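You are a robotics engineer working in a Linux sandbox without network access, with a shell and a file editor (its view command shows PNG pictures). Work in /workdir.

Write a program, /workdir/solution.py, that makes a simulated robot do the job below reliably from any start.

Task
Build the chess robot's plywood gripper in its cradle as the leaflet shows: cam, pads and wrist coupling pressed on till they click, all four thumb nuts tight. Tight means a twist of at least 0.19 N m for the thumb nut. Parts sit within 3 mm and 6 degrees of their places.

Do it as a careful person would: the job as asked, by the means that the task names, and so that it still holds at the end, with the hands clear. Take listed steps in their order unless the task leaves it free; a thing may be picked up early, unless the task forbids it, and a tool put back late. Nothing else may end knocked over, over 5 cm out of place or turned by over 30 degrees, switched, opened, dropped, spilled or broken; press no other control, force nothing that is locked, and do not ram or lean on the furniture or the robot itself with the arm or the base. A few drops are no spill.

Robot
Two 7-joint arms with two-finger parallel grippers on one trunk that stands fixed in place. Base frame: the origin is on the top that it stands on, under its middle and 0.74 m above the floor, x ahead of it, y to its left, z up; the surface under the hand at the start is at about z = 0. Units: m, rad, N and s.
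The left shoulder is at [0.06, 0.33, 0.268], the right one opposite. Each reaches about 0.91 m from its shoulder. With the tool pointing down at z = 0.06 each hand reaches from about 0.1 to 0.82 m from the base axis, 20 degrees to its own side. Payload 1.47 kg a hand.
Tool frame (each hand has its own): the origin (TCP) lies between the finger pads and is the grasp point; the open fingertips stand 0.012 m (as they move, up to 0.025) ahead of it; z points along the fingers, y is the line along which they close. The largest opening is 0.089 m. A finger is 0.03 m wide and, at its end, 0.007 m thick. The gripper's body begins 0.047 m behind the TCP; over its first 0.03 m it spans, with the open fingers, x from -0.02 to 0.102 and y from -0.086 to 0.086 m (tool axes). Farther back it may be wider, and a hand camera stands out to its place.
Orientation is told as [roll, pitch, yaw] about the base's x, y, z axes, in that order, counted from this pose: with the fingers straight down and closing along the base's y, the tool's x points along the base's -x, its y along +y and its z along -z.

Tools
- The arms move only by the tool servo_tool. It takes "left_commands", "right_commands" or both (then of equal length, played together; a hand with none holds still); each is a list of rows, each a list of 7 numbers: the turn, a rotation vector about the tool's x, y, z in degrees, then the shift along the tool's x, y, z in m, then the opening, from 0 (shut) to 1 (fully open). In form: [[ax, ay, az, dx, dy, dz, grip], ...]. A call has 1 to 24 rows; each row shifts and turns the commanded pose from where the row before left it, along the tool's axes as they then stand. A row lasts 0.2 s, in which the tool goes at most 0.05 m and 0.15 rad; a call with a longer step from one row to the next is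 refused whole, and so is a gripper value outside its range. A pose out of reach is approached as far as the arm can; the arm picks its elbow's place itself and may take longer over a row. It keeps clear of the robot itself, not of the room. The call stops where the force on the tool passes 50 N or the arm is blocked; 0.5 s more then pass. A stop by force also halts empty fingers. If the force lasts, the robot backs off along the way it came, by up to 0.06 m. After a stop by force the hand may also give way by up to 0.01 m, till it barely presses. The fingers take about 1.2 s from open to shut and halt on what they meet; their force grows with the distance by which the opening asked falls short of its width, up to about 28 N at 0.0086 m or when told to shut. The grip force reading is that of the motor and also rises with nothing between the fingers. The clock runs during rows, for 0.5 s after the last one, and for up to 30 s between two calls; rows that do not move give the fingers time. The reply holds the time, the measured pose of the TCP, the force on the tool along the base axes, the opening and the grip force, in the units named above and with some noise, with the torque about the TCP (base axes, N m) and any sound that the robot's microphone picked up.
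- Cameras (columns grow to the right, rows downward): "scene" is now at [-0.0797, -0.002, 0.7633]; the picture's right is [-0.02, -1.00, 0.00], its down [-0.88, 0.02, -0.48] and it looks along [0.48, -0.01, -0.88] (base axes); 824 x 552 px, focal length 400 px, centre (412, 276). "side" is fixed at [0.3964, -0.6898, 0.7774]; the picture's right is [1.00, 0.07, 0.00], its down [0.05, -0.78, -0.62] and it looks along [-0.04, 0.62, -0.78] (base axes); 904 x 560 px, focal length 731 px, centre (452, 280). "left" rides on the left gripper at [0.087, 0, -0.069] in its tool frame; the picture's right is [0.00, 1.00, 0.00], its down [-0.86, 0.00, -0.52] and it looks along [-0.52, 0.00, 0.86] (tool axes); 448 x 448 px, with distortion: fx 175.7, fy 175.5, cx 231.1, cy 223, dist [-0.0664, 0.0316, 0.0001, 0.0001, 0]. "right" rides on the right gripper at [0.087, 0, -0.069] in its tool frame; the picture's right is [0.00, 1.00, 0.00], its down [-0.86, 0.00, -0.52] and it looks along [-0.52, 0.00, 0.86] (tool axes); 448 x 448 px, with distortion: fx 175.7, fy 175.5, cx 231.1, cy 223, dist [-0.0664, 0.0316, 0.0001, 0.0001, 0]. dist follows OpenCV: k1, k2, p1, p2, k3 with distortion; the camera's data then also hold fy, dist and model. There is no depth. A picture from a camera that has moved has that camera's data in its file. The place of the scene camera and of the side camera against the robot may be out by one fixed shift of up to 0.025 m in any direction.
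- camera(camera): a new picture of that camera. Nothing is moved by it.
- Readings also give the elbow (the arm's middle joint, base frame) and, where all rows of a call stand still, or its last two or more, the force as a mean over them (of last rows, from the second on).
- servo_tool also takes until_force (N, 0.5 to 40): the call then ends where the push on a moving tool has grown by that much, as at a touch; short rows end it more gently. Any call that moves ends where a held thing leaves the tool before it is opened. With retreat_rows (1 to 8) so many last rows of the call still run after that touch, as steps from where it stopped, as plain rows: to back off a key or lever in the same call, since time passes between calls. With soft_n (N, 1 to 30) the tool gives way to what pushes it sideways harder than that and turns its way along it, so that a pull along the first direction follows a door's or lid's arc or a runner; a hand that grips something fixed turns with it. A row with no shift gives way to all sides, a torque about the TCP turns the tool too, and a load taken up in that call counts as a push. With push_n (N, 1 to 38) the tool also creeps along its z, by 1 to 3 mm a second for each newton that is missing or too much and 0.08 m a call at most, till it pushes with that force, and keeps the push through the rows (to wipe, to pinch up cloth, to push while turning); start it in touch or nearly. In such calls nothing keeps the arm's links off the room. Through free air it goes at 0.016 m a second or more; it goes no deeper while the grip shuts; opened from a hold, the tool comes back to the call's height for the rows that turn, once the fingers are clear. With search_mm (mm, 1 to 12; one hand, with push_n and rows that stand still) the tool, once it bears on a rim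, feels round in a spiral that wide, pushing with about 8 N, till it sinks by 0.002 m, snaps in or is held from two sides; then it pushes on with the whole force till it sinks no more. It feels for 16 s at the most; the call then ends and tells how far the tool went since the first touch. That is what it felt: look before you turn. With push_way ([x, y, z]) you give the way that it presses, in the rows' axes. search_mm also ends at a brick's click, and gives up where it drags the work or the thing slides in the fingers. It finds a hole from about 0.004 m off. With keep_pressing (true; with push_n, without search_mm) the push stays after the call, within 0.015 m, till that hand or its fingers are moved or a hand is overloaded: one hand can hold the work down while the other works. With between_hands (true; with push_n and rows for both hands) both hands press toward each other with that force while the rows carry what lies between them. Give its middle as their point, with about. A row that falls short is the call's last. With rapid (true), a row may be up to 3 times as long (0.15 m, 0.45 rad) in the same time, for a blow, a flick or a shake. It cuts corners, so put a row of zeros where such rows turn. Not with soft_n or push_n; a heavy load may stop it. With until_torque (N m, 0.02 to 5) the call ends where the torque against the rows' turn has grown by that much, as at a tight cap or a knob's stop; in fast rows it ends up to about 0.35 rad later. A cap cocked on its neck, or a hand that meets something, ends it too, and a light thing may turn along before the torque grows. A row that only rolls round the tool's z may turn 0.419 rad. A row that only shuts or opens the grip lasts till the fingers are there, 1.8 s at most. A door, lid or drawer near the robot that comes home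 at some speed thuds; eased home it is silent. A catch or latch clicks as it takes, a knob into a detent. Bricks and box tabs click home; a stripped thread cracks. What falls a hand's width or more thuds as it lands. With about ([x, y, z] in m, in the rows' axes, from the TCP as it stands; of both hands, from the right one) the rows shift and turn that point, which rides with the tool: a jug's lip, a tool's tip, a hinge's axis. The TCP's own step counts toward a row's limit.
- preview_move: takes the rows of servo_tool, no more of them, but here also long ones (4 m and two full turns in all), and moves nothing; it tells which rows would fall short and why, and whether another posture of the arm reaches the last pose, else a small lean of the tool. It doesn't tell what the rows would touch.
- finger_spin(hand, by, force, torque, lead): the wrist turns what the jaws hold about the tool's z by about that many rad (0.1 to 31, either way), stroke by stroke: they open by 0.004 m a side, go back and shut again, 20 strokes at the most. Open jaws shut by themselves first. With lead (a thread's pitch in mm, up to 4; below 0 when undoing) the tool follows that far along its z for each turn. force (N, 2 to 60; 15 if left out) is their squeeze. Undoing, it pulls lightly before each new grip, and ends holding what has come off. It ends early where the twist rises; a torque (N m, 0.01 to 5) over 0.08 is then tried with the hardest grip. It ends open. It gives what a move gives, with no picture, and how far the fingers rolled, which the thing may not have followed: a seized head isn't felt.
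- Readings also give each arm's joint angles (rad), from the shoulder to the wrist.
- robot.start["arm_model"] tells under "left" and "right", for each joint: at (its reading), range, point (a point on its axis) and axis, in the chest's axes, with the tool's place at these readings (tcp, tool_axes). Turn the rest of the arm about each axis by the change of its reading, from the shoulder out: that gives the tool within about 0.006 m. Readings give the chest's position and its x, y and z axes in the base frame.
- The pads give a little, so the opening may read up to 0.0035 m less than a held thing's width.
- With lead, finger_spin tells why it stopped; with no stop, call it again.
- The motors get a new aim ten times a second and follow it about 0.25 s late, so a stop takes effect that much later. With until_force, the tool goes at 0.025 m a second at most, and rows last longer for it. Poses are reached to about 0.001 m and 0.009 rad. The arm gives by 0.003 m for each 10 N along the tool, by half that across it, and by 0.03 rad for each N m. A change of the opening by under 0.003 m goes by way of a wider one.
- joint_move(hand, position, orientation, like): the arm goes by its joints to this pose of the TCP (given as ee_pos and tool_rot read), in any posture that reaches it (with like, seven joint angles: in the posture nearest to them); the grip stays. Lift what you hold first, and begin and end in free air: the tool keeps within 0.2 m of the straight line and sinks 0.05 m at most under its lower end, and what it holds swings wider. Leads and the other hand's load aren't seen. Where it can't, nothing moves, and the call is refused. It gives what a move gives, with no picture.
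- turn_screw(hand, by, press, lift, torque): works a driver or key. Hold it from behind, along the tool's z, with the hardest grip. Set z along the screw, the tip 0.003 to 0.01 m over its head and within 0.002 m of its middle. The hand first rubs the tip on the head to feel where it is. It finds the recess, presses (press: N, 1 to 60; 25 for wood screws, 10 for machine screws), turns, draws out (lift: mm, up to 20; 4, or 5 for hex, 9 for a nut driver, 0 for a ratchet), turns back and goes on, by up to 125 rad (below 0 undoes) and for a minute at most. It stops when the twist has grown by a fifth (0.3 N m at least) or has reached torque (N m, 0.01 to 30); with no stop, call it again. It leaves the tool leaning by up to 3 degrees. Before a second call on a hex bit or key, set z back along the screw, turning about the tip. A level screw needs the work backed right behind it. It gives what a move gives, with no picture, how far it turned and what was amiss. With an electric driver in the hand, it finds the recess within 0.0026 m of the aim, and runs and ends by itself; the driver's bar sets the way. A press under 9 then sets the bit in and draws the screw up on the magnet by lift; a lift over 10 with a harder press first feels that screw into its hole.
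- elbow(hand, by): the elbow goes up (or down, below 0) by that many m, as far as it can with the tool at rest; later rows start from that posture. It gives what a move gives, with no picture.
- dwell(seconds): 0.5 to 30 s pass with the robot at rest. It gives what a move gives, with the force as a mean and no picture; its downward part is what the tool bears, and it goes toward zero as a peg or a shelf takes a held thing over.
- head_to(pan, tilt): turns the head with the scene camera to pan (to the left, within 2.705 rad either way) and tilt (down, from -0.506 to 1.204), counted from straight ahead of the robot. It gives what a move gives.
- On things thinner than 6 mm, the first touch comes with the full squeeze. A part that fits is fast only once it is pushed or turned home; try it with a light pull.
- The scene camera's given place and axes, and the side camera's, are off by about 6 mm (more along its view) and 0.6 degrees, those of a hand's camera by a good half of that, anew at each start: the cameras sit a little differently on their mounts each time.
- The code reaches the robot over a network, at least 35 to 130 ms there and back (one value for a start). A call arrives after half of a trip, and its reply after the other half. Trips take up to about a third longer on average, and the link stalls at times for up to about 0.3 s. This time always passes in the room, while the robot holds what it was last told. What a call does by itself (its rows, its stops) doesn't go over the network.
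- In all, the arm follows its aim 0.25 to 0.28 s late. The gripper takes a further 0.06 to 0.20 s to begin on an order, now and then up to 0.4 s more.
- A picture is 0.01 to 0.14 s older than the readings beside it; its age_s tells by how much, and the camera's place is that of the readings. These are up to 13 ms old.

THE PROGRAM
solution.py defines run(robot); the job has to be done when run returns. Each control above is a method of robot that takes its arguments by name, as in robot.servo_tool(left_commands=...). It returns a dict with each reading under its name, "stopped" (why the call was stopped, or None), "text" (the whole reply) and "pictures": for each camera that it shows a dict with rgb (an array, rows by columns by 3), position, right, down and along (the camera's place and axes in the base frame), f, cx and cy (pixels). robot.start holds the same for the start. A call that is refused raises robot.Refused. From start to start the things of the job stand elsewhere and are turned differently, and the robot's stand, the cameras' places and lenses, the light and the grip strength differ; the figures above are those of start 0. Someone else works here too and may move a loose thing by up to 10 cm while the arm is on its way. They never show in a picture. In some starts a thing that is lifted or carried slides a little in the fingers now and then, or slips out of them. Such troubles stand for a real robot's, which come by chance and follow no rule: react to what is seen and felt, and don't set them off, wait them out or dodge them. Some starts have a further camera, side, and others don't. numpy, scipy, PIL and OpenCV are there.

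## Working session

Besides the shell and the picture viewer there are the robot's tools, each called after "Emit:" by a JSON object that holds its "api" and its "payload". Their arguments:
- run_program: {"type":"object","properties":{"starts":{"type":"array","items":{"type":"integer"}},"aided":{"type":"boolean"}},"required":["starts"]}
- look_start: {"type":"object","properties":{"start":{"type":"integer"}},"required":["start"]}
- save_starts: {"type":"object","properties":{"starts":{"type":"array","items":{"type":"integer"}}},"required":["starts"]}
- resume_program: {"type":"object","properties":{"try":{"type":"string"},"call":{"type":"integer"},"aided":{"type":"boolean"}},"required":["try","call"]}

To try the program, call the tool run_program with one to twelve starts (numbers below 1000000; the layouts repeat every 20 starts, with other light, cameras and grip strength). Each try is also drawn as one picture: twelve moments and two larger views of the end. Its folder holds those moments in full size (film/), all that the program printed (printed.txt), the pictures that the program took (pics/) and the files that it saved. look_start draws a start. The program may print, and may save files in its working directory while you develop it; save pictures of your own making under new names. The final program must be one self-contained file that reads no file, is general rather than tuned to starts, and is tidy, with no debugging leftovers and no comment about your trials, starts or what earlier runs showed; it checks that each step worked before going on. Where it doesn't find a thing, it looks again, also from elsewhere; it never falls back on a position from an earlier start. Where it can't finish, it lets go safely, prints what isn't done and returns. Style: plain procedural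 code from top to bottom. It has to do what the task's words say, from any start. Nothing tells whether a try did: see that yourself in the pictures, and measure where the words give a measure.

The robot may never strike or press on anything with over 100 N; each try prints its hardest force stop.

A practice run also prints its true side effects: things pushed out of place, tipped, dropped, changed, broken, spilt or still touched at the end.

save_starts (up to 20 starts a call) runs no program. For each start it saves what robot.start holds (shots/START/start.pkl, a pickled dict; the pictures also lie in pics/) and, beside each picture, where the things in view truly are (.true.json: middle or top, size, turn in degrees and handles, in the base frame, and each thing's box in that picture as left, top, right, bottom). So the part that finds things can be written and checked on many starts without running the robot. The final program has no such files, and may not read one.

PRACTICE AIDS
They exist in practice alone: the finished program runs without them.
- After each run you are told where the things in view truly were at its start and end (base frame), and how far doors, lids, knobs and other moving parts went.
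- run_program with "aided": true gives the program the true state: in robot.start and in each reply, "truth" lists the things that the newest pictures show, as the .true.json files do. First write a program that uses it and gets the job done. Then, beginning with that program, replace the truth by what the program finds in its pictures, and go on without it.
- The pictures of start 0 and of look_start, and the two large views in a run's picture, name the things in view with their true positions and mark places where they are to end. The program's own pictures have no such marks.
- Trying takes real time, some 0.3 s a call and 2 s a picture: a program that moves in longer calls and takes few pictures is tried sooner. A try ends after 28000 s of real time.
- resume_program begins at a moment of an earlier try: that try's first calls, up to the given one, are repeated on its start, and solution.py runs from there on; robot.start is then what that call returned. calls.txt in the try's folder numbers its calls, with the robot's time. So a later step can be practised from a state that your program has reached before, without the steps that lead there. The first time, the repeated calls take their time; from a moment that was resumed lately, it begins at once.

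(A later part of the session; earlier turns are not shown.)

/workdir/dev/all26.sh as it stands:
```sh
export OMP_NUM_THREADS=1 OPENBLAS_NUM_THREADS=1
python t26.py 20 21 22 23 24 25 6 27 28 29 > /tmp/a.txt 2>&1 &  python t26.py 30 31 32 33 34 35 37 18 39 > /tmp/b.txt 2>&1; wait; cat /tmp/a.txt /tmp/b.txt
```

```bash
cd /workdir/dev; (setsid nohup bash all26.sh > /tmp/all26.txt 2>&1 &); cat p0_head.py p1_shape.py p2_fit.py p3_kit.py p4_arm.py
```

```text
"""Builds the plywood gripper in its cradle, in the leaflet's order.

The hand cameras are calibrated on the base plate.  Every part is found by fitting its edges in
several pictures, stood upright if need be, measured again in the fingers, set on under force
control and looked at afterwards.  Lengths are in metres unless they are multiplied by MM.
"""
import functools
import itertools
import re
import time

import cv2
import numpy as np
from scipy import ndimage
from scipy.spatial.transform import Rotation

MM = 0.001
UP = np.array([0.0, 0.0, 1.0])
HANDS = ("right", "left")
SIDE = {"right": -1, "left": 1}


class Trouble(Exception):
    """A step did not work out."""


# ---------------------------------------------------------------- poses (4 x 4 matrices)

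def frame(position=(0, 0, 0), axes=None):
    pose = np.eye(4)
    pose[:3, 3] = position
    if axes is not None:
        pose[:3, :3] = axes
    return pose


def turn(vector):
    return cv2.Rodrigues(np.asarray(vector, float))[0]


def spin(angle):
    return turn(UP * angle)


def turn_of(axes):
    return Rotation.from_matrix(axes).as_rotvec()


def inverse(pose):
    return frame(-pose[:3, :3].T @ pose[:3, 3], pose[:3, :3].T)


def apply(pose, points):
    return np.asarray(points) @ pose[:3, :3].T + pose[:3, 3]


def shifted(pose, shift):
    return frame(pose[:3, 3] + shift, pose[:3, :3])


def raised(pose, height):
    return shifted(pose, UP * height)


def dot(first, second):
    return np.einsum("...i,...i->...", first, second)


def unit(vectors):
    return vectors / np.sqrt(np.maximum(dot(vectors, vectors), 1e-24))[..., None]


def wrap(angle):
    return (angle + np.pi) % (2 * np.pi) - np.pi


def heading(vector):
    return np.arctan2(vector[1], vector[0])


def tilt_of(pose):
    return np.arccos(np.clip(pose[2, 2], -1, 1))


def aligning(source, target):
    """The shortest turn that takes one unit vector to another."""
    axis = np.cross(source, target)
    if np.linalg.norm(axis) < 1e-9:
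        axis = np.cross(source, [0.6, 0.8, 0.0])
    return turn(unit(axis) * np.arccos(np.clip(source @ target, -1, 1)))


def gap(first, second):
    return np.linalg.norm(first[:3, 3] - second[:3, 3])


def gap_xy(first, second):
    return np.linalg.norm(first[:2, 3] - second[:2, 3])


# ---------------------------------------------------------------- shapes: unions of convex prisms

def prism(outline, low, high, smooth=False):
    """A convex upright prism from sizes in mm; a smooth one has no upright edges."""
    outline = np.array(outline, float) * MM
    along = np.roll(outline, -1, 0) - outline
    if np.sum(outline[:, 0] * along[:, 1] - outline[:, 1] * along[:, 0]) < 0:
        return prism(outline[::-1] / MM, low, high, smooth)
    sides = unit(np.c_[along[:, 1], -along[:, 0], np.zeros(len(along))])
    corners = np.vstack([np.c_[outline, np.full(len(outline), z * MM)] for z in (low, high)])
    return {"outline": outline, "low": low * MM, "high": high * MM, "smooth": smooth, "corners": corners,
            "normals": np.vstack([sides, UP, -UP]),
            "offsets": np.r_[dot(sides[:, :2], outline), high * MM, -low * MM],
            "middle": corners.mean(0), "radius": np.linalg.norm(corners - corners.mean(0), axis=1).max()}


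def box(x0, x1, y0, y1, low, high):
    return prism([(x0, y0), (x1, y0), (x1, y1), (x0, y1)], low, high)


def polygon(radius, count):
    angles = np.arange(count) * 2 * np.pi / count
    return radius * np.c_[np.cos(angles), np.sin(angles)]


def oval(radius_x, radius_y, low, high, at=(0, 0)):
    return prism(polygon(1, 16 if radius_x < 4 else 32) * [radius_x, radius_y] + at, low, high, True)


def disc(radius, low, high, at=(0, 0)):
    return oval(radius, radius, low, high, at)


def bar(start, end, width, low, high):
    along = unit(np.subtract(end, start))
    side = np.array([-along[1], along[0]]) * width / 2
    return prism([start - side, end - side, end + side, start + side], low, high)


def depth_outside(solids, points):
    """Roughly how far each point lies outside the solids; below zero inside."""
    columns = np.reshape(points, (-1, 3)).T
    depths = np.min([(s["normals"] @ columns - s["offsets"][:, None]).max(0) for s in solids], axis=0)
    return depths.reshape(np.shape(points)[:-1])


def solid_edges(solid, step):
    """Rows of point, direction, normals of the two faces that meet there, outline-only flag."""
    rows = []
    outline, normals = solid["outline"], solid["normals"][:-2]
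    for i, (start, end) in enumerate(zip(outline, np.roll(outline, -1, 0))):
        count = max(1, round(np.linalg.norm(end - start) / step))
        along = np.r_[unit(end - start), 0]
        for share in (np.arange(count) + 0.5) / count:
            for z, face in ((solid["low"], -UP), (solid["high"], UP)):
                rows.append(np.r_[start + share * (end - start), z, along, face, normals[i], 0])
        count = max(1, round((solid["high"] - solid["low"]) / step))
        for share in (np.arange(count) + 0.5) / count:
            z = solid["low"] + share * (solid["high"] - solid["low"])
            rows.append(np.r_[start, z, UP, normals[i - 1], normals[i], solid["smooth"]])
    return np.array(rows)


def make_shape(solids, marks=(), step=2 * MM):
    """Edges and surface points of a union of solids.  Marks (holes, labels) show by their rims."""
    wires = [solid_edges(solid, step) for solid in solids]
    edges = np.vstack(wires)
    point, first, second = edges[:, 0:3], edges[:, 6:9], edges[:, 9:12]
    free_first = depth_outside(solids, point + 0.2 * MM * (first - second)) > 0
    free_second = depth_outside(solids, point + 0.2 * MM * (second - first)) > 0
    free_corner = depth_outside(solids, point + 0.2 * MM * (first + second)) > 0
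    edges = edges[(free_first & free_second) | (free_second & ~free_corner) | (edges[:, 12] > 0) & free_corner]
    for mark in marks:
        rim = solid_edges(mark, step)
        rim = rim[np.abs(rim[:, 8]) > 0.5]
        rim[:, 9:12] = rim[:, 6:9]
        edges = np.vstack([edges, rim[np.abs(depth_outside(solids, rim[:, 0:3])) < 0.1 * MM]])
    corners = np.vstack([solid["corners"] for solid in solids])
    middle = (corners.min(0) + corners.max(0)) / 2
    return {"solids": solids, "marks": marks, "wires": [wire[:, 0:3] for wire in wires],
            "corners": corners, "middle": middle, "radius": np.linalg.norm(corners - middle, axis=1).max(), "point": edges[:, 0:3], "along": edges[:, 3:6],
            "first": edges[:, 6:9], "second": edges[:, 9:12], "outline_only": edges[:, 12] > 0}


def gap_between(shape, pose, other, other_pose):
    """Roughly the distance between two shapes; below zero where they overlap."""
    relative = inverse(pose) @ other_pose
    least = depth_outside(shape["solids"], apply(relative, other["middle"])) - other["radius"]
    if least > 0.03:
        return least
    return min(depth_outside(shape["solids"], apply(relative, other["point"])).min(),
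               depth_outside(other["solids"], apply(inverse(relative), shape["point"])).min())


def hidden(solids, points, eye):
    """Which of the points the solids hide from the eye."""
    result = np.zeros(len(points), bool)
    rays = eye - points
    offsets = np.array([solid["middle"] for solid in solids])[:, None] - points
    misses = offsets - np.clip(dot(offsets, rays) / dot(rays, rays), 0, 1)[..., None] * rays
    close = dot(misses, misses) < np.array([[solid["radius"] ** 2] for solid in solids])
    for number in np.flatnonzero(close.any(1)):
        solid, near = solids[number], close[number]
        room = solid["offsets"][:, None] - 0.3 * MM - solid["normals"] @ points[near].T
        rate = solid["normals"] @ rays[near].T + 1e-12
        enter = np.where(rate < 0, room / rate, 0).max(0)
        leave = np.where(rate > 0, room / rate, 1).min(0)
        result[near] |= np.maximum(enter, 0) < np.minimum(leave, 1)
    return result


# ---------------------------------------------------------------- cameras and edge fitting

MOUNT = {hand: np.zeros(6) for hand in HANDS}  # each camera's shift and turn on its mount


def make_view(hand, picture, tool, opening):
    axes = np.stack([picture["right"], picture["down"], picture["along"]], 1)
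    left, _, right = np.linalg.svd(axes)
    return {"hand": hand, "told": frame(picture["position"], left @ right), "tool": tool, "opening": opening,
            "focal": np.array([picture["f"], picture["fy"]]), "centre": np.array([picture["cx"], picture["cy"]]),
            "dist": picture["dist"], "rgb": cv2.GaussianBlur(picture["rgb"].astype(np.float32), (0, 0), 0.6)}


def camera_pose(view):
    mount = MOUNT[view["hand"]]
    return view["told"] @ frame(mount[:3], turn(mount[3:]))


def project(view, points):
    local = apply(inverse(camera_pose(view)), points)
    flat = local[..., :2] / np.maximum(local[..., 2:], 1e-3)
    square = np.minimum(dot(flat, flat), 9)[..., None]
    return flat * (1 + view["dist"][0] * square + view["dist"][1] * square ** 2) * view["focal"] + view["centre"]


def sample(image, pixels):
    """The image's values at an array of fractional pixels; zero outside it."""
    flat = pixels.reshape(-1, 2).astype(np.float32)
    count = len(flat)
    rows = np.resize(flat, (count // 1024 + 1, 1024, 2))
    values = cv2.remap(image, rows, None, cv2.INTER_LINEAR).reshape((-1,) + image.shape[2:])[:count]
    return values.reshape(pixels.shape[:-1] + image.shape[2:])


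def in_sight(view, points, blockers=()):
    """Which points lie in the picture, hidden neither by the gripper nor by the (solids, pose) blockers."""
    pixels = project(view, points)
    seen = np.all((pixels > 5) & (pixels < np.array(view["rgb"].shape[1::-1]) - 6), 1)
    eye = camera_pose(view)[:3, 3]
    for solids, pose in [(finger_outlines(round(view["opening"] / MM)), view["tool"]), *blockers]:
        back = inverse(pose)
        seen[seen] = ~hidden(solids, apply(back, points[seen]), apply(back, eye))
    return seen


def facing_edges(shape, pose, view):
    sight = unit(apply(inverse(pose), camera_pose(view)[:3, 3]) - shape["point"])
    first, second = dot(sight, shape["first"]), dot(sight, shape["second"])
    return np.flatnonzero(np.where(shape["outline_only"], first * second < 0, np.maximum(first, second) > 0.08))


def visible_edges(shape, pose, view, blockers=()):
    index = facing_edges(shape, pose, view)
    return index[in_sight(view, apply(pose, shape["point"][index]), [(shape["solids"], pose), *blockers])]


def edge_pixels(shape, pose, view, index):
    """Edge points in the base frame, their pixels, their normals in the picture, and their weights."""
    points = apply(pose, shape["point"][index])
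    pixels = project(view, points)
    along = project(view, points + MM * shape["along"][index] @ pose[:3, :3].T) - pixels
    weight = np.minimum(np.linalg.norm(along, axis=1), 1)
    return points, pixels, unit(along)[:, ::-1] * [1, -1], weight


def find_edges(view, pixels, normals, reach):
    """Offset along each normal to the likeliest edge within reach pixels, and its clearness (0 to 1)."""
    steps = np.arange(-np.ceil(reach) - 1, np.ceil(reach) + 1.1, 0.5)
    line = pixels[:, None] + steps[:, None] * normals[:, None]
    side = normals[:, None, ::-1] * [0.8, -0.8]
    profile = (sample(view["rgb"], line + side) + sample(view["rgb"], line - side)) / 2
    change = profile[:, 2:] - profile[:, :-2]
    slope = np.sqrt(dot(change, change))
    contrast = slope[:, 1:-1] / (2.0 + profile[:, 2:-2] @ np.full(3, 0.035 / 3))
    before, peak, after = slope[:, :-2], slope[:, 1:-1], slope[:, 2:]
    offsets = steps[2:-2] + 0.25 * np.clip((after - before) / np.maximum(2 * peak - before - after, 1e-6), -1, 1)
    clearness = np.where((peak >= before) & (peak > after), contrast ** 2 / (1 + contrast ** 2), 0)
    best = np.argmax(clearness * np.exp(-(offsets / reach) ** 2), 1)
    rows = np.arange(len(pixels))
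    return offsets[rows, best], clearness[rows, best]


def edge_equations(shape, pose, view, index, reach):
    """Linear equations (rates, offsets, weights) in the shape's shift and turn and then in the mount's."""
    points, pixels, normals, weight = edge_pixels(shape, pose, view, index)
    offsets, clearness = find_edges(view, pixels, normals, reach)
    moved = project(view, points + 1e-5 * np.eye(3)[:, None])
    rate = dot(moved - pixels, normals).T / 1e-5
    camera = camera_pose(view)
    rates = np.c_[rate, np.cross(points - pose[:3, 3], rate), -rate @ camera[:3, :3],
                  -np.cross(points - camera[:3, 3], rate) @ camera[:3, :3]]
    return rates, offsets, weight * clearness ** 2


def robust_step(rates, offsets, weights, reach, spread, so_far):
    """Least squares that ignores stray edges and keeps the whole change within about the spread."""
    step = np.zeros(rates.shape[1])
    for scale in (reach, reach / 2, reach / 3):
        weighted = rates.T * (weights / (1 + ((offsets - rates @ step) / scale) ** 2) ** 2) / reach
        step = np.linalg.solve(weighted @ rates + np.diag(1 / spread ** 2), weighted @ offsets - so_far / spread ** 2)
    return step


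def agreement(shape, pose, views, blockers=(), least=12):
    """The share of the shape's visible edges that the pictures show where they should be."""
    found, total = 0.0, 0.0
    for view in views:
        index = visible_edges(shape, pose, view, blockers)
        if len(index):
            _, pixels, normals, weight = edge_pixels(shape, pose, view, index)
            offsets, clearness = find_edges(view, pixels, normals, 1.5)
            found += np.sum(weight * clearness * np.exp(-(offsets / 0.9) ** 2))
            total += weight.sum()
    return found / max(total, least)


def fit(shape, pose, views, spread, reaches=(4, 3, 2, 1.5, 1.5), blockers=(), calibrate=False):
    """Moves a pose till the shape's edges lie on those of the pictures; spread bounds shift and turn."""
    spread = np.r_[spread, [5 * MM, 5 * MM, 8 * MM], [0.01] * 3] if calibrate else np.array(spread, float)
    change = np.zeros(len(spread))
    for number, reach in enumerate(reaches):
        if number % 2 == 0:
            visible = [(view, visible_edges(shape, pose, view, blockers)) for view in views]
        equations = [edge_equations(shape, pose, view, index, reach) for view, index in visible if len(index)]
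        if not equations:
            break
        rates, offsets, weights = (np.concatenate(column) for column in zip(*equations))
        step = robust_step(rates[:, :len(spread)], offsets, weights, reach, spread, change)
        change += step
        pose = frame(pose[:3, 3] + step[:3], turn(step[3:6]) @ pose[:3, :3])
        if calibrate:
            MOUNT[views[0]["hand"]] += step[6:]
    return pose


# ---------------------------------------------------------------- the kit, in mm

MAT_TOP = 14 * MM
STUDS = [(45, 45), (45, -45), (-45, 45), (-45, -45)]
PIVOTS = [(-20, 24), (-20, -24)]
SHAFT = (20, 0)
FINGER_TIP = (-98, 0)


def plate_shape():
    solids = [box(-58, 58, -58, 58, 0, 9), box(-56, -47, -36, 36, 9, 35), box(-56, -47, -11, 11, 35, 44),
              box(4, 9.3, -16, 16, 9, 15), box(50.7, 56, -16, 16, 9, 15),
              box(9.3, 50.7, 10.7, 16, 9, 15), box(9.3, 50.7, -16, -10.7, 9, 15)]
    return make_shape(solids + [disc(3, 9, 78, at) for at in STUDS] + [disc(3, 9, 56, at) for at in PIVOTS], step=4 * MM)


def cradle_shape():
    solids = [box(-125, -109, -55, 55, 0, 35)]
    for side in (1, -1):
        solids += [box(58.9 * side, 70.7 * side, -35, 35, 0, 7), box(-35, 35, 58.9 * side, 70.7 * side, 0, 7)]
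    return make_shape(solids, step=4 * MM)


def finger_shape(side):
    spine = [(48, 0), (-44, 0), (-72, 13 * side), FINGER_TIP]
    solids = [disc(17, 0, 12), disc(3, 12, 22.5, FINGER_TIP)] + [disc(7, 0, 12, at) for at in spine]
    solids += [bar(start, end, 14.1, 0, 12) for start, end in zip(spine, spine[1:])]
    return make_shape(solids, [disc(6.1, 0, 12)], step=3 * MM)


def ring_shape(radius, height, bore):
    return make_shape([disc(radius, 0, height)], [disc(bore, 0, height)])


SHAPES = {
    "plate": plate_shape(),
    "servo": make_shape([box(-20, 20, -10, 10, 0, 25), disc(7, 25, 26, (-10, 0)), disc(2.9, 26, 34, (-10, 0))],
                        [box(-1.4, 17.2, -8, 8, 24.8, 25)]),
    "cam": make_shape([oval(22, 14, 0, 12)], [disc(3, 0, 12)]),
    "bush": make_shape([disc(10, 0, 26), disc(5.7, 26, 38.5)], [disc(3.3, 0, 38.5)]),
    "left finger": finger_shape(1),
    "right finger": finger_shape(-1),
    "collar": ring_shape(10, 9, 3.5),
    "pad": ring_shape(9, 14, 3.1),
    "spacer": ring_shape(6.9, 49, 3.4),
    "cover": make_shape([box(-58, 58, -58, 58, 0, 6), disc(7, 6, 22.5)], [disc(3.6, 0, 6, at) for at in STUDS], 3 * MM),
    "nut": make_shape([disc(7, 0, 4), disc(12.8, 4, 13)], [disc(3.1, 0, 13)]),
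    "coupling": ring_shape(18, 18, 7),
}
CRADLE = cradle_shape()
BASE = make_shape(SHAPES["plate"]["solids"] + CRADLE["solids"], step=4 * MM)


def tip_reach(opening):
    """How far the fingertips stand ahead of the tool's point."""
    return np.interp(opening, [0, 0.02, 0.04, 0.06, 0.075, 0.089], [24.6, 25, 24.2, 21.5, 17.8, 12.4]) * MM


@functools.cache
def hand_shape(opening_mm):
    """Fingers, body, camera and wrist, the last three with room to spare."""
    half, tip = opening_mm / 2, tip_reach(opening_mm * MM) / MM
    solids = [box(-26, 36, -55, 55, -75, -43), box(-41, 41, -57, 57, -150, -75), box(30, 109, -29, 29, -117, -50),
              prism(polygon(56, 8), -300, -150)]
    for side in (1, -1):
        for width, thick, low, high in ((15, 7, 0, 17), (16, 13, 17, 42), (16, 21, 42, 50), (16, 29, 50, 58),
                                        (16, 38, 58, 66), (14, min(52, 90 - half), 66, 105)):
            solids.append(box(-width, width, half * side, (half + thick) * side, tip - high, tip - low))
    return make_shape(solids, step=8 * MM)


def hand_at(opening):
    return hand_shape(round(float(opening) / MM))


@functools.cache
def finger_outlines(opening_mm):
    """The gripper as its camera sees it, a little enlarged."""
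    half, tip = opening_mm / 2, tip_reach(opening_mm * MM) / MM
    solids = [box(-40, 40, -70, 70, -200, -42)]
    for side in (1, -1):
        for thick, low, high in ((8.5, -1, 15), (15, 15, 38), (26, 38, 50), (45, 50, 105)):
            solids.append(box(-17, 17, (half - 0.7) * side, (half + thick) * side, tip - high, tip - low))
    return solids


# ---------------------------------------------------------------- the arms

FINGERS_DOWN = np.diag([-1.0, 1.0, -1.0])
WIDEST = 0.089
CAMERA = np.array([0.087, 0, -0.069])  # in the tool frame
ARM = {"robot": None, "reading": None, "grip": {}, "at work": set(HANDS), "held": None,
       "clicked": False, "popped": False}


def reading(hand, name):
    return np.array(ARM["reading"][f"{hand}_{name}"])


def hands_in_turn():
    return sorted(HANDS, key=lambda hand: hand not in ARM["at work"])


def tool_pose(hand):
    axes = Rotation.from_euler("xyz", reading(hand, "tool_rot")).as_matrix() @ FINGERS_DOWN
    return frame(reading(hand, "ee_pos"), axes)


def tool_axes(yaw, lean=0.0):
    """Fingers down, turned by yaw; a lean above zero raises the camera."""
    return spin(yaw) @ FINGERS_DOWN @ turn([0, lean, 0])


def forward(hand, joints):
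    """The tool's pose, and a point and the direction of each joint's axis."""
    start = ARM["robot"].start
    model = start["arm_model"][hand]
    pose, points, axes = frame(start["chest position"]), [], []
    for point, axis, angle in zip(np.array(model["point"]), unit(np.array(model["axis"])), joints - model["at"]):
        points.append(apply(pose, point))
        axes.append(pose[:3, :3] @ axis)
        step = turn(axis * angle)
        pose = pose @ frame(point - step @ point, step)
    return pose @ frame(model["tcp"], np.transpose(model["tool_axes"])), np.array(points), np.array(axes)


def shoulder(hand):
    start = ARM["robot"].start
    return np.add(start["chest position"], start["arm_model"][hand]["point"][0])


def solve_joints(hand, target, swivel, seed=None):
    """Joint angles for a tool pose with the third joint at swivel, or None."""
    side = -SIDE[hand]
    azimuth = heading(target[:3, 3] - shoulder(hand))
    roll = wrap(side * (azimuth - heading(target[:3, 1]) + np.pi / 2) - np.pi)
    joints = np.array([side * azimuth - swivel, 0.0, swivel, 1.9, 0.0, 1.2, roll] if seed is None else seed)
    joints[2] = swivel
    free = [0, 1, 3, 4, 5, 6]
    for _ in range(25):
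        pose, points, axes = forward(hand, joints)
        error = np.r_[target[:3, 3] - pose[:3, 3], 0.3 * cv2.Rodrigues(target[:3, :3] @ pose[:3, :3].T)[0][:, 0]]
        if np.linalg.norm(error) < 3e-4:
            if seed is None:
                joints[6] = wrap(joints[6])
            low, high = np.transpose(ARM["robot"].start["arm_model"][hand]["range"])
            return joints if np.all((joints > low + 0.15) & (joints < high - 0.15)) and abs(joints[5]) > 0.25 else None
        rates = np.vstack([np.cross(axes, pose[:3, 3] - points).T, 0.3 * axes.T])[:, free]
        step = np.linalg.solve(rates.T @ rates + 1e-4 * np.eye(6), rates.T @ error)
        joints[free] += step * min(1, 0.4 / np.abs(step).max())
    return None


def note(reply):
    ARM["reading"] = reply
    heard = reply["text"].partition("heard:")[2].partition("\n")[0]
    for sound in re.findall("snap|click|pop", heard):
        ARM.update(clicked=sound != "pop", popped=ARM["popped"] or sound == "pop")
    if ARM["held"] and "left the tool" in (reply.get("stopped") or ""):
        ARM["held"]["lost"] = True
    return reply


def rows_between(start, end, grip, step):
    vector = turn_of(start[:3, :3].T @ end[:3, :3])
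    shift = end[:3, 3] - start[:3, 3]
    count = max(1, int(np.ceil(max(np.linalg.norm(shift) / step, np.linalg.norm(vector) / 0.14))))
    return [[*np.degrees(vector / count), *((start[:3, :3] @ turn(vector * i / count)).T @ shift / count), grip]
            for i in range(count)]


def still(hand, count):
    return [[0, 0, 0, 0, 0, 0, ARM["grip"][hand]]] * count


def send(hand, rows, **options):
    rows = [[float(value) for value in row] for row in rows]
    return note(ARM["robot"].servo_tool(**{f"{hand}_commands": rows}, **options))


def move(hand, target, step=0.049, rest=0, within=1.0, **options):
    """A straight line in such steps, made good where it does not end within so much; False where it was stopped."""
    for _ in range(2):
        rows = rows_between(tool_pose(hand), target, ARM["grip"][hand], step) + still(hand, rest)
        if any(send(hand, rows[first:first + 24], **options)["stopped"] for first in range(0, len(rows), 24)):
            return False
        if gap(tool_pose(hand), target) < within:
            break
    return True


def move_up(hand, height, **options):
    return move(hand, raised(tool_pose(hand), height), **options)


def move_joints(hand, tool, like):
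    angles = Rotation.from_matrix(tool[:3, :3] @ FINGERS_DOWN).as_euler("xyz")
    reply = note(ARM["robot"].joint_move(hand=hand, position=tool[:3, 3].tolist(), orientation=angles.tolist(),
                                         like=like.tolist()))
    if reply["stopped"]:
        check_hold()
        raise Trouble(f"the {hand} arm was stopped on its way")


def move_exactly(hand, tool):
    """A short move through free air, by the joints, which is the more exact way."""
    try:
        move_joints(hand, tool, reading(hand, "joint angles"))
    except ARM["robot"].Refused:
        move(hand, tool, rest=1)


def push(hand, force, **options):
    """Presses straight down."""
    send(hand, still(hand, 3), push_n=force, push_way=(-tool_pose(hand)[2, :3]).tolist(), **options)
    check_hold()


def set_opening(hand, width):
    ARM["grip"][hand] = float(np.clip(width / WIDEST, 0, 1))
    send(hand, still(hand, 1))
    return float(reading(hand, "opening"))


def is_holding():
    held = ARM["held"]
    return bool(held) and not held["lost"] and reading(held["hand"], "opening") > held["width"] - 5 * MM


def check_hold():
    if ARM["held"] and not is_holding():
        raise Trouble(f"the {ARM['held']['thing']['kind']} has slipped out")


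def held_pose():
    return tool_pose(ARM["held"]["hand"]) @ ARM["held"]["in tool"]


def take_view(hand):
    time.sleep(0.3)
    picture = ARM["robot"].camera(camera=hand)["pictures"][hand]
    return make_view(hand, picture, tool_pose(hand), float(reading(hand, "opening")))
```

```bash
cd /workdir/dev; cat p5_room.py p6_travel.py
```

```text
# ---------------------------------------------------------------- the room: mat, base plate, leaflet

ROOM = {"base": None, "cast": {}, "fixed": {}, "relief": np.zeros((1, 1)), "felt": [], "barred": [], "bare": []}
THINGS = []  # the parts that lie about or sit in the assembly: kind, pose, how sure, and step if built
MAT = make_shape([box(-200, 100, -380, 380, -14, 0)], step=12 * MM)
PALETTE = {  # logarithms of red and of blue over green, counted from the mean of mat and table
    "ground": [(-0.05, -0.175), (0, 0), (0.05, 0.175)],
    "orange": [(0.9, -0.8), (0.75, -0.52), (1.1, -0.7)],
    "red": [(1.2, -0.08), (0.85, -0.03)],
    "brass": [(0.47, -0.66), (0.5, -1.0), (0.15, -0.7)],
    "blue": [(-0.17, 0.48), (0, 0.41)],
    "wood": [(0.35, -0.26), (0.44, -0.36)],
    "grey": [(0.27, 0), (0.3, -0.07)],
}
COLOURS = [*PALETTE, "white"]


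def chroma(rgb):
    logs = np.log(rgb + 4)
    return logs[..., ::2] - logs[..., 1:2]


def grid(low, high, step):
    return np.stack(np.meshgrid(*[np.arange(a, b + 1e-9, step) for a, b in zip(low, high)], indexing="ij"), -1)


def clear_pixels(view, pixels):
    """Which pixels lie in the picture and off the open fingers."""
    across, down = pixels[..., 0], pixels[..., 1]
    between = np.abs(across - view["centre"][0]) < 50
    return (across > 3) & (across < 444) & (down > 3) & (down < np.where(between, 350, 250))


def plan_chroma(views, points):
    """The middling chroma of points over the views; not a number where none shows them."""
    layers = []
    for view in views:
        pixels = project(view, points)
        layers.append(np.where(clear_pixels(view, pixels)[..., None], chroma(sample(view["rgb"], pixels)), np.nan))
    layers = np.sort(layers, axis=0)
    middle = np.sum(~np.isnan(layers), axis=0, keepdims=True) // 2
    return np.take_along_axis(layers, middle, axis=0)[0]


def largest_patch(mask):
    labels, _ = ndimage.label(mask)
    return labels == np.argmax(np.bincount(labels.ravel(), mask.ravel()))


def find_base(views):
    """The base plate's pose from the green mat that carries its cradle, or None."""
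    points = grid((0.08, -0.6, MAT_TOP), (0.7, 0.6, MAT_TOP), 3 * MM)[:, :, 0]
    colours = plan_chroma(views, points)
    green = largest_patch(ndimage.binary_opening(np.all(colours < -0.08, axis=2), iterations=2))
    middle, (long, short), angle = cv2.minAreaRect(points[green][:, :2].astype(np.float32))
    if abs(max(long, short) - 0.76) > 0.05 or abs(min(long, short) - 0.3) > 0.05:
        return None
    yaw = wrap(2 * np.radians(angle + (90 if long > short else 0))) / 2
    pose = frame([*middle, MAT_TOP], spin(yaw)) @ frame([50 * MM, 0, 0])
    return fit(MAT, pose, views, [10 * MM, 10 * MM, 1e-5, 1e-5, 1e-5, 0.02], (10, 8, 6, 4))


def calibrate(views, rough):
    """Finds one camera's place on its mount, and the base plate's pose, from views all round the plate."""
    mount, fits = MOUNT[views[0]["hand"]], []
    spread = [8 * MM, 8 * MM, 1e-5, 1e-5, 1e-5, 0.02]
    for x, y, along in sorted(itertools.product((0, 8, -8, 16, -16), repeat=3), key=np.linalg.norm):
        mount[:] = [0, 0, along * MM, 0, 0, 0]
        base = fit(BASE, shifted(rough, [x * MM, y * MM, 0]), views, spread, (9, 8, 6, 5, 4, 3), calibrate=True)
        base = fit(BASE, base, views, spread, (3, 2, 1.5, 1.5), calibrate=True)
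        fits.append((min(agreement(BASE, base, [view], least=200) for view in views[:4]), base, mount.copy()))
        worst_view, base, best_mount = max(fits, key=lambda entry: entry[0])
        if len(fits) >= 3 and worst_view > 0.55 - 0.0015 * len(fits):
            mount[:] = best_mount
            return base
    raise Trouble("the base plate is not to be made out")


def learn_colours(hand, views):
    """Notes the chroma halfway between mat and table as this hand's camera sees them."""
    mat = apply(ROOM["base"], grid((-0.19, -0.37, 0), (0.09, 0.37, 0), 0.01))
    table = apply(ROOM["base"], grid((-0.28, -0.25, -MAT_TOP), (-0.21, 0.25, -MAT_TOP), 0.01))
    chromas = [np.nanmedian(plan_chroma(views, points.reshape(-1, 3)), axis=0) for points in (mat, table)]
    ROOM["cast"][hand] = np.mean(chromas, 0).astype(np.float32)


@functools.cache
def palette_table():
    """The number of the nearest colour for chromas from -2 to 2 in steps of 0.02."""
    chromas = grid((-2, -2), (2, 2), 0.02)[:, :, None]
    return np.argmin([dot(chromas - shades, chromas - shades).min(2) for shades in PALETTE.values()], 0)


def sort_colours(views):
    """Gives each view a map with the number of each pixel's colour; grey far brighter than the ground is white."""
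    for view in views:
        cells = np.clip((chroma(view["rgb"]) - ROOM["cast"][view["hand"]] + 2.01) / 0.02, 0, 200).astype(int)
        colours = palette_table()[cells[..., 0], cells[..., 1]].astype(np.uint8)
        ground, light = (colours == 0) + np.float32(0.01), view["rgb"][..., 1]
        usual = cv2.blur(light * ground, (41, 41)) / cv2.blur(ground, (41, 41))
        colours[(colours == COLOURS.index("grey")) & (light > 1.2 * usual)] = COLOURS.index("white")
        view["colours"] = colours


def explain(views, shape, pose, colours):
    """Takes the pixels of these colours within a known shape's outline out of the vote."""
    numbers = [COLOURS.index(colour) for colour in colours]
    for view in views:
        outline = np.zeros_like(view["colours"])
        for wire in shape["wires"]:
            points = apply(pose, wire)
            points = points[apply(inverse(camera_pose(view)), points)[:, 2] > 0.02]
            if len(points):
                hull = cv2.convexHull(np.rint(project(view, points)).astype(np.int32))
                cv2.fillConvexPoly(outline, hull, 1)
                cv2.polylines(outline, [hull], True, 1, 3)
        view["colours"][(outline > 0) & np.isin(view["colours"], numbers)] = len(COLOURS)


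def votes(views, points):
    """For each colour of the palette, the share of the near views that show it at each point."""
    flat = points.reshape(-1, 3)
    counts = np.zeros((len(COLOURS) + 1, len(flat)), np.float32)
    for view in views:
        sight = flat - view["told"][:3, 3]
        near = np.flatnonzero(dot(sight, sight) < 0.37 ** 2)
        pixels = np.rint(project(view, flat[near])).astype(int)
        seen = clear_pixels(view, pixels)
        counts[view["colours"][pixels[seen, 1], pixels[seen, 0]], near[seen]] += 1
    return (counts[:-1] / np.maximum(counts[:-1].sum(0), 2.5)).reshape((-1,) + points.shape[:-1])


def share_of(colours, views, points):
    return votes(views, points)[[COLOURS.index(colour) for colour in colours]].sum(0)


def map_relief():
    """Notes, for each mm round the cradle, the height of what a falling part would land on there, pins apart."""
    cells = apply(ROOM["base"], grid((-0.13, -0.08, 0), (0.08, 0.08, 0), MM)[:, :, 0])
    relief = ROOM["relief"] = np.zeros(cells.shape[:2])
    for shape, pose in [(CRADLE, ROOM["base"]), *((SHAPES[t["kind"]], t["pose"]) for t in THINGS if "step" in t)]:
        points = apply(inverse(pose), cells)
        for solid in shape["solids"]:
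            if np.ptp(solid["outline"], axis=0).max() > 8 * MM:
                points[..., 2] = solid["middle"][2]
                under = depth_outside([solid], points) < -1.5 * MM
                relief[under] = np.maximum(relief[under], pose[2, 3] + solid["high"] - MAT_TOP)


def over_trays(points):
    x, y, _ = np.moveaxis(apply(inverse(ROOM["base"]), points), -1, 0)
    return (np.abs(x) < 0.21) & (y < -0.417)


def floor_height(points):
    """The height of assembly, mat, trays or table under the points."""
    x, y, _ = np.moveaxis(apply(inverse(ROOM["base"]), points), -1, 0)
    cells = np.ravel_multi_index(((x / MM + 130.5).astype(int), (y / MM + 80.5).astype(int)), ROOM["relief"].shape, "clip")
    return MAT_TOP * ((np.abs(x + 0.05) < 0.15) & (np.abs(y) < 0.38)) + 28 * MM * over_trays(points) + ROOM["relief"].take(cells)


def find_leaflet(views):
    """The pose of the middle of the leaflet's foot, behind the mat."""
    points = apply(ROOM["base"], grid((0.102, -0.5, -MAT_TOP), (0.24, 0.5, -MAT_TOP), 2 * MM)[:, :, 0])
    card = largest_patch(ndimage.binary_opening(share_of(COLOURS[1:], views, points) > 0.6, np.ones((15, 25))))
    columns = np.flatnonzero(card.any(0))
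    foot = points[card.argmax(0)[columns], columns]
    foot = foot[np.abs(foot[:, 0] - np.median(foot[:, 0])) < 0.025]
    along_x, along_y, x, y = cv2.fitLine(foot[:, :2].astype(np.float32), cv2.DIST_L1, 0, 0.01, 0.001)[:, 0]
    middle = (foot[0, 1] + foot[-1, 1]) / 2
    return frame([x + (middle - y) * along_x / along_y, middle, 0], spin(-np.arctan(along_x / along_y)))
# ---------------------------------------------------------------- free space and travel

TRAVEL_HEIGHT = 0.2
TABLE = make_shape([box(-300, 900, -900, 900, -90, 0)], step=0.3)
WALLS = make_shape([box(-900, 600, 570, 900, -90, 1200), box(330, 600, -900, 900, -90, 1200)], step=0.3)
TRAYS = make_shape([box(-215, 215, -700, -416, -14, 15), box(-210, 210, -700, -460, 15, 35)], step=0.01)
TRAY_RIM = make_shape([box(-212, 212, -423, -418, -14, 14)] + [box(x - 9, x + 9, -700, -418, -14, 14) for x in (-203, 3, 203)], step=0.01)
LEAFLET = make_shape([prism([(-3, 0), (131, 285), (200, 285), (200, 0)], -223, 223)], step=0.02)
PEGS = make_shape([disc(3, 0, 9, (-85, -120 - 58 * number)) for number in range(4)]
                  + [disc(3, 0, 6, at) for at in itertools.product((-27, 63), (-130, -220))])
LETTERING = make_shape([box(-191, -177, 236, 343, -1, 0)], step=0.01)
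TRUNK = make_shape([box(-150, 112, -45, 45, 0, 70)] + [solid for y in (330, -330) for solid in (
    disc(68, 0, 190, (60, y)), oval(78, 122, 190, 350, (60, y)))], step=0.03)


def obstacles(without=None, ground=True):
    """Shapes and poses of all that stands about but one thing, with or without table and mat."""
    fixed = [entry for name, entry in ROOM["fixed"].items() if ground or name not in ("table", "mat")]
    return fixed + ROOM["felt"] + [(SHAPES[thing["kind"]], thing["pose"]) for thing in THINGS if thing is not without]


def is_clear(shape, pose, margin, without=None):
    return all(gap_between(shape, pose, *obstacle) >= margin for obstacle in obstacles(without))


def arm_room(hand, joints):
    """How far elbow and forearm keep off walls, leaflet and table, beyond what they need."""
    _, points, axes = forward(hand, joints)
    links = np.array([points[3] + 0.11 * axes[3], points[3] - 0.11 * axes[3], points[4]])
    gaps = [depth_outside(shape["solids"], apply(inverse(pose), links)).min()
            for shape, pose in (ROOM["fixed"]["walls"], ROOM["fixed"]["leaflet"])]
    return min(min(gaps) - 0.085, links[:, 2].min() - 0.14)


def line_between(start, end):
    count = int(np.linalg.norm(end[:3, 3] - start[:3, 3]) / 0.06) + 1
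    vector = turn_of(start[:3, :3].T @ end[:3, :3])
    return [frame(start[:3, 3] + share * (end[:3, 3] - start[:3, 3]), start[:3, :3] @ turn(share * vector))
            for share in np.arange(1, count + 1) / count]


def out_of_reach(hand, tool):
    """Notes a pose that a hand does not get to, so that it is not tried again."""
    ROOM["barred"].append((hand, tool))
    return Trouble(f"the {hand} hand does not get there")


def posture(hand, poses):
    """Joint angles at the first pose from which the arm passes through the others with room, or None."""
    for (other, tool), pose in itertools.product(ROOM["barred"], poses):
        if other == hand and gap(tool, pose) < 0.02 and np.abs(tool - pose).max() < 0.5:
            return None
    line = [poses[0]] + [pose for pair in zip(poses, poses[1:]) for pose in line_between(*pair)]
    for swivel in (0, 0.3, -0.3, 0.6, -0.6, 0.9, -0.9):
        chain = [None]
        for pose in line:
            chain.append(solve_joints(hand, pose, swivel, chain[-1]))
            if chain[-1] is None or arm_room(hand, chain[-1]) < 0:
                break
        else:
            return chain[1]
    return None


def station_over(tool):
    """A pose at travel height, well off the arms' columns, from which the tool is reached in a line."""
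    station = raised(tool, max(0, TRAVEL_HEIGHT - tool[2, 3]))
    for hand in HANDS:
        outward = (station[:3, 3] - shoulder(hand)) * [1, 1, 0]
        station = shifted(station, unit(outward) * max(0, 0.25 - np.linalg.norm(outward)))
    return station


def path_room(hand, corners):
    """The least room of arm and hand along straight joint moves, beyond what they need."""
    moving, least = [(hand_at(reading(hand, "opening")), frame())], 1.0
    if ARM["held"] and ARM["held"]["hand"] == hand:
        moving.append((SHAPES[ARM["held"]["thing"]["kind"]], ARM["held"]["in tool"]))
    for start, end in zip(corners, corners[1:]):
        for share in np.linspace(0, 1, int(np.abs(end - start).max() / 0.25) + 3)[1:-1]:
            joints = start + share * (end - start)
            tool = forward(hand, joints)[0]
            gaps = [gap_between(shape, tool @ offset, *ROOM["fixed"][name])
                    for shape, offset in moving for name in ("walls", "leaflet", "trunk")]
            least = min(least, arm_room(hand, joints), min(gaps) - 0.01, tool[2, 3] - TRAVEL_HEIGHT + 0.035)
    return least


def joint_line(hand, goal, target):
    """Goes to the goal's joint angles in pieces so short that the arm keeps to the straight joint path."""
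    start = reading(hand, "joint angles")
    upright = min(start[3], goal[3]) < 1.6 and min(start[1], goal[1]) < -0.7
    count = int(np.abs(goal - start)[:6].max() / (0.35 if upright else 1.0)) + 1
    for piece in range(1, count + 1):
        joints = start + (goal - start) * piece / count
        move_joints(hand, target if piece == count and target is not None else forward(hand, joints)[0], joints)


def travel(hand, goal, target=None):
    """Takes the arm to these joint angles: directly, over the middle, or with the elbow first swung inward."""
    middle = frame([0.34, SIDE[hand] * 0.16, 0.33], tool_axes(-SIDE[hand] * 2.5))
    hub = max((solve_joints(hand, middle, swivel) for swivel in (0, 0.3, 0.6)),
              key=lambda joints: min(arm_room(hand, joints), 0))
    here = reading(hand, "joint angles")
    routes = [[goal], [np.r_[hub[:6], (here[6] + goal[6]) / 2], goal],
              [np.r_[hub[:6], here[6]], np.r_[hub[:6], goal[6]], goal]]
    if path_room(hand, [here, goal]) < 0:
        routes += [[here + [-0.6, 0, 0.6, 0, 0, 0, 0], *route] for route in routes if arm_room(hand, here) < 0]
        routes.sort(key=lambda route: -min(path_room(hand, [here, *route]), 0))
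    for route in routes:
        try:
            for joints in route:
                joint_line(hand, joints, target if joints is goal else None)
            return True
        except ARM["robot"].Refused:
            continue
    return False


def rise(hand):
    """Lifts the tool to travel height."""
    for _ in range(3):
        station = station_over(tool_pose(hand))
        if gap(station, tool_pose(hand)) < 5 * MM or move(hand, station):
            return
        check_hold()
    raise Trouble(f"the {hand} hand is stuck")


def stow(hand):
    """Raises an arm over its own column, out of the other's way."""
    if hand in ARM["at work"]:
        postures = [np.array([outward, -0.9, 0, 1.4, 0, 1.5, 0]) for outward in (0, -0.15, -0.3)]
        goal = max(postures, key=lambda joints: min(arm_room(hand, joints), 0))
        rise(hand)
        for _ in range(2):
            if np.abs(reading(hand, "joint angles") - goal).max() > 0.2 and not travel(hand, goal):
                raise Trouble(f"the {hand} arm does not get out of the way")
        ARM["at work"].remove(hand)


def go_to(hand, tool, then=(), opening=None):
    """Brings the tool to a pose from above, in a posture that also suits the poses that follow."""
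    station = station_over(tool)
    joints = posture(hand, [station, tool, *then])
    if joints is None:
        raise Trouble(f"the {hand} arm does not reach")
    stow(HANDS[1 - HANDS.index(hand)])
    ARM["at work"].add(hand)
    rise(hand)
    if opening is not None and abs(opening - ARM["grip"][hand] * WIDEST) > MM:
        set_opening(hand, opening)
    if travel(hand, joints, station) and not np.allclose(station, tool):
        move(hand, tool, 0.025, rest=1, within=3.5 * MM)
    check_hold()
    if gap(tool_pose(hand), tool) > 6 * MM:
        raise out_of_reach(hand, tool)


def can_go(hand, tool, opening, margin=0.01, then=()):
    shape = hand_at(opening)
    poses = [station_over(tool), tool]
    return posture(hand, [*poses, *then]) is not None and all(is_clear(shape, pose, margin) for pose in poses)


def viewpoint(target, distance, yaw, lean, row):
    """The tool pose that shows the target in the middle column of the picture, at this row."""
    axes = tool_axes(yaw, lean)
    angle = np.radians(31.15) - np.arctan((223 - row) / 175.5)
    return frame(target - axes @ (CAMERA + distance * np.array([-np.sin(angle), 0, np.cos(angle)])), axes)


def views_from(hand, tools):
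    """Pictures from these poses, each drawn toward the middle as far as need be."""
    views = []
    for tool in tools:
        inward = np.array([0.38, 0, 0.25]) - tool[:3, 3]
        for nearer in (shifted(tool, inward * share) for share in (0, 0.06, 0.12, 0.2, 0.3)):
            if can_go(hand, nearer, WIDEST):
                try:
                    go_to(hand, nearer, opening=WIDEST)
                except Trouble as trouble:
                    print(f"Looking from elsewhere, as {trouble}.")
                    continue
                views.append(take_view(hand))
                break
    return views


def place_room(base):
    """Sets the zones to keep off about the base plate's pose."""
    ROOM["base"] = base
    THINGS[:] = [{"kind": "plate", "pose": base, "seat": base, "step": 0, "sure": 1.0}]
    ROOM["fixed"].update(table=(TABLE, frame()), mat=(MAT, base), cradle=(CRADLE, base), trays=(TRAYS, base),
                         pegs=(PEGS, base), trunk=(TRUNK, frame()), walls=(WALLS, base))


def place_leaflet(foot):
    ROOM["fixed"]["leaflet"] = (LEAFLET, foot @ frame(axes=turn([np.pi / 2, 0, 0])))


def survey_views(hand, shift=0.0):
    """Pictures of this hand's half of the table, from both sides."""
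    side, base = SIDE[hand], ROOM["base"]
    spots = [(30, 110, 90), (30, 240, 90), (30, 370, 90), (-120, 370, 90), (-140, 240, 90), (-150, 110, 90),
             (-120, 190, 10), (-100, 330, 35), (20, 360, 180), (-130, 120, 180), (-150, 90, -90), (-110, 330, -90),
             (30, 330, -90)]
    return views_from(hand, [frame(apply(base, [x * MM + shift, (side * y + 15) * MM + shift, 0.165]),
                                   tool_axes(np.radians(side * yaw), 0.1)) for x, y, yaw in spots])


def calibration_views(hand):
    target = apply(ROOM["base"], [-0.01, 0, 0.026])
    return views_from(hand, [viewpoint(target, 0.22, np.radians(SIDE[hand] * yaw), np.radians(lean), row)
                             for yaw, lean, row in ((10, -10, 120), (270, -25, 170), (180, 5, 110), (90, -35, 150))])


def find_mat():
    """Looks down from high up, keeping well off the wall, till the mat with the cradle is found."""
    ROOM["fixed"].update(trunk=(TRUNK, frame()), walls=(WALLS, frame([0.4, -0.09, 0])))
    place_leaflet(frame([0.5, 0, 0]))
    views = []
    for x, height in ((0.38, 0.33), (0.32, 0.4), (0.44, 0.4)):
        views += views_from("right", [frame([x, y, height], tool_axes(-0.3)) for y in (-0.14, 0.1)])
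        base = find_base(views)
        if base is not None:
            return base
    raise Trouble("the mat with the cradle is not to be seen")
```

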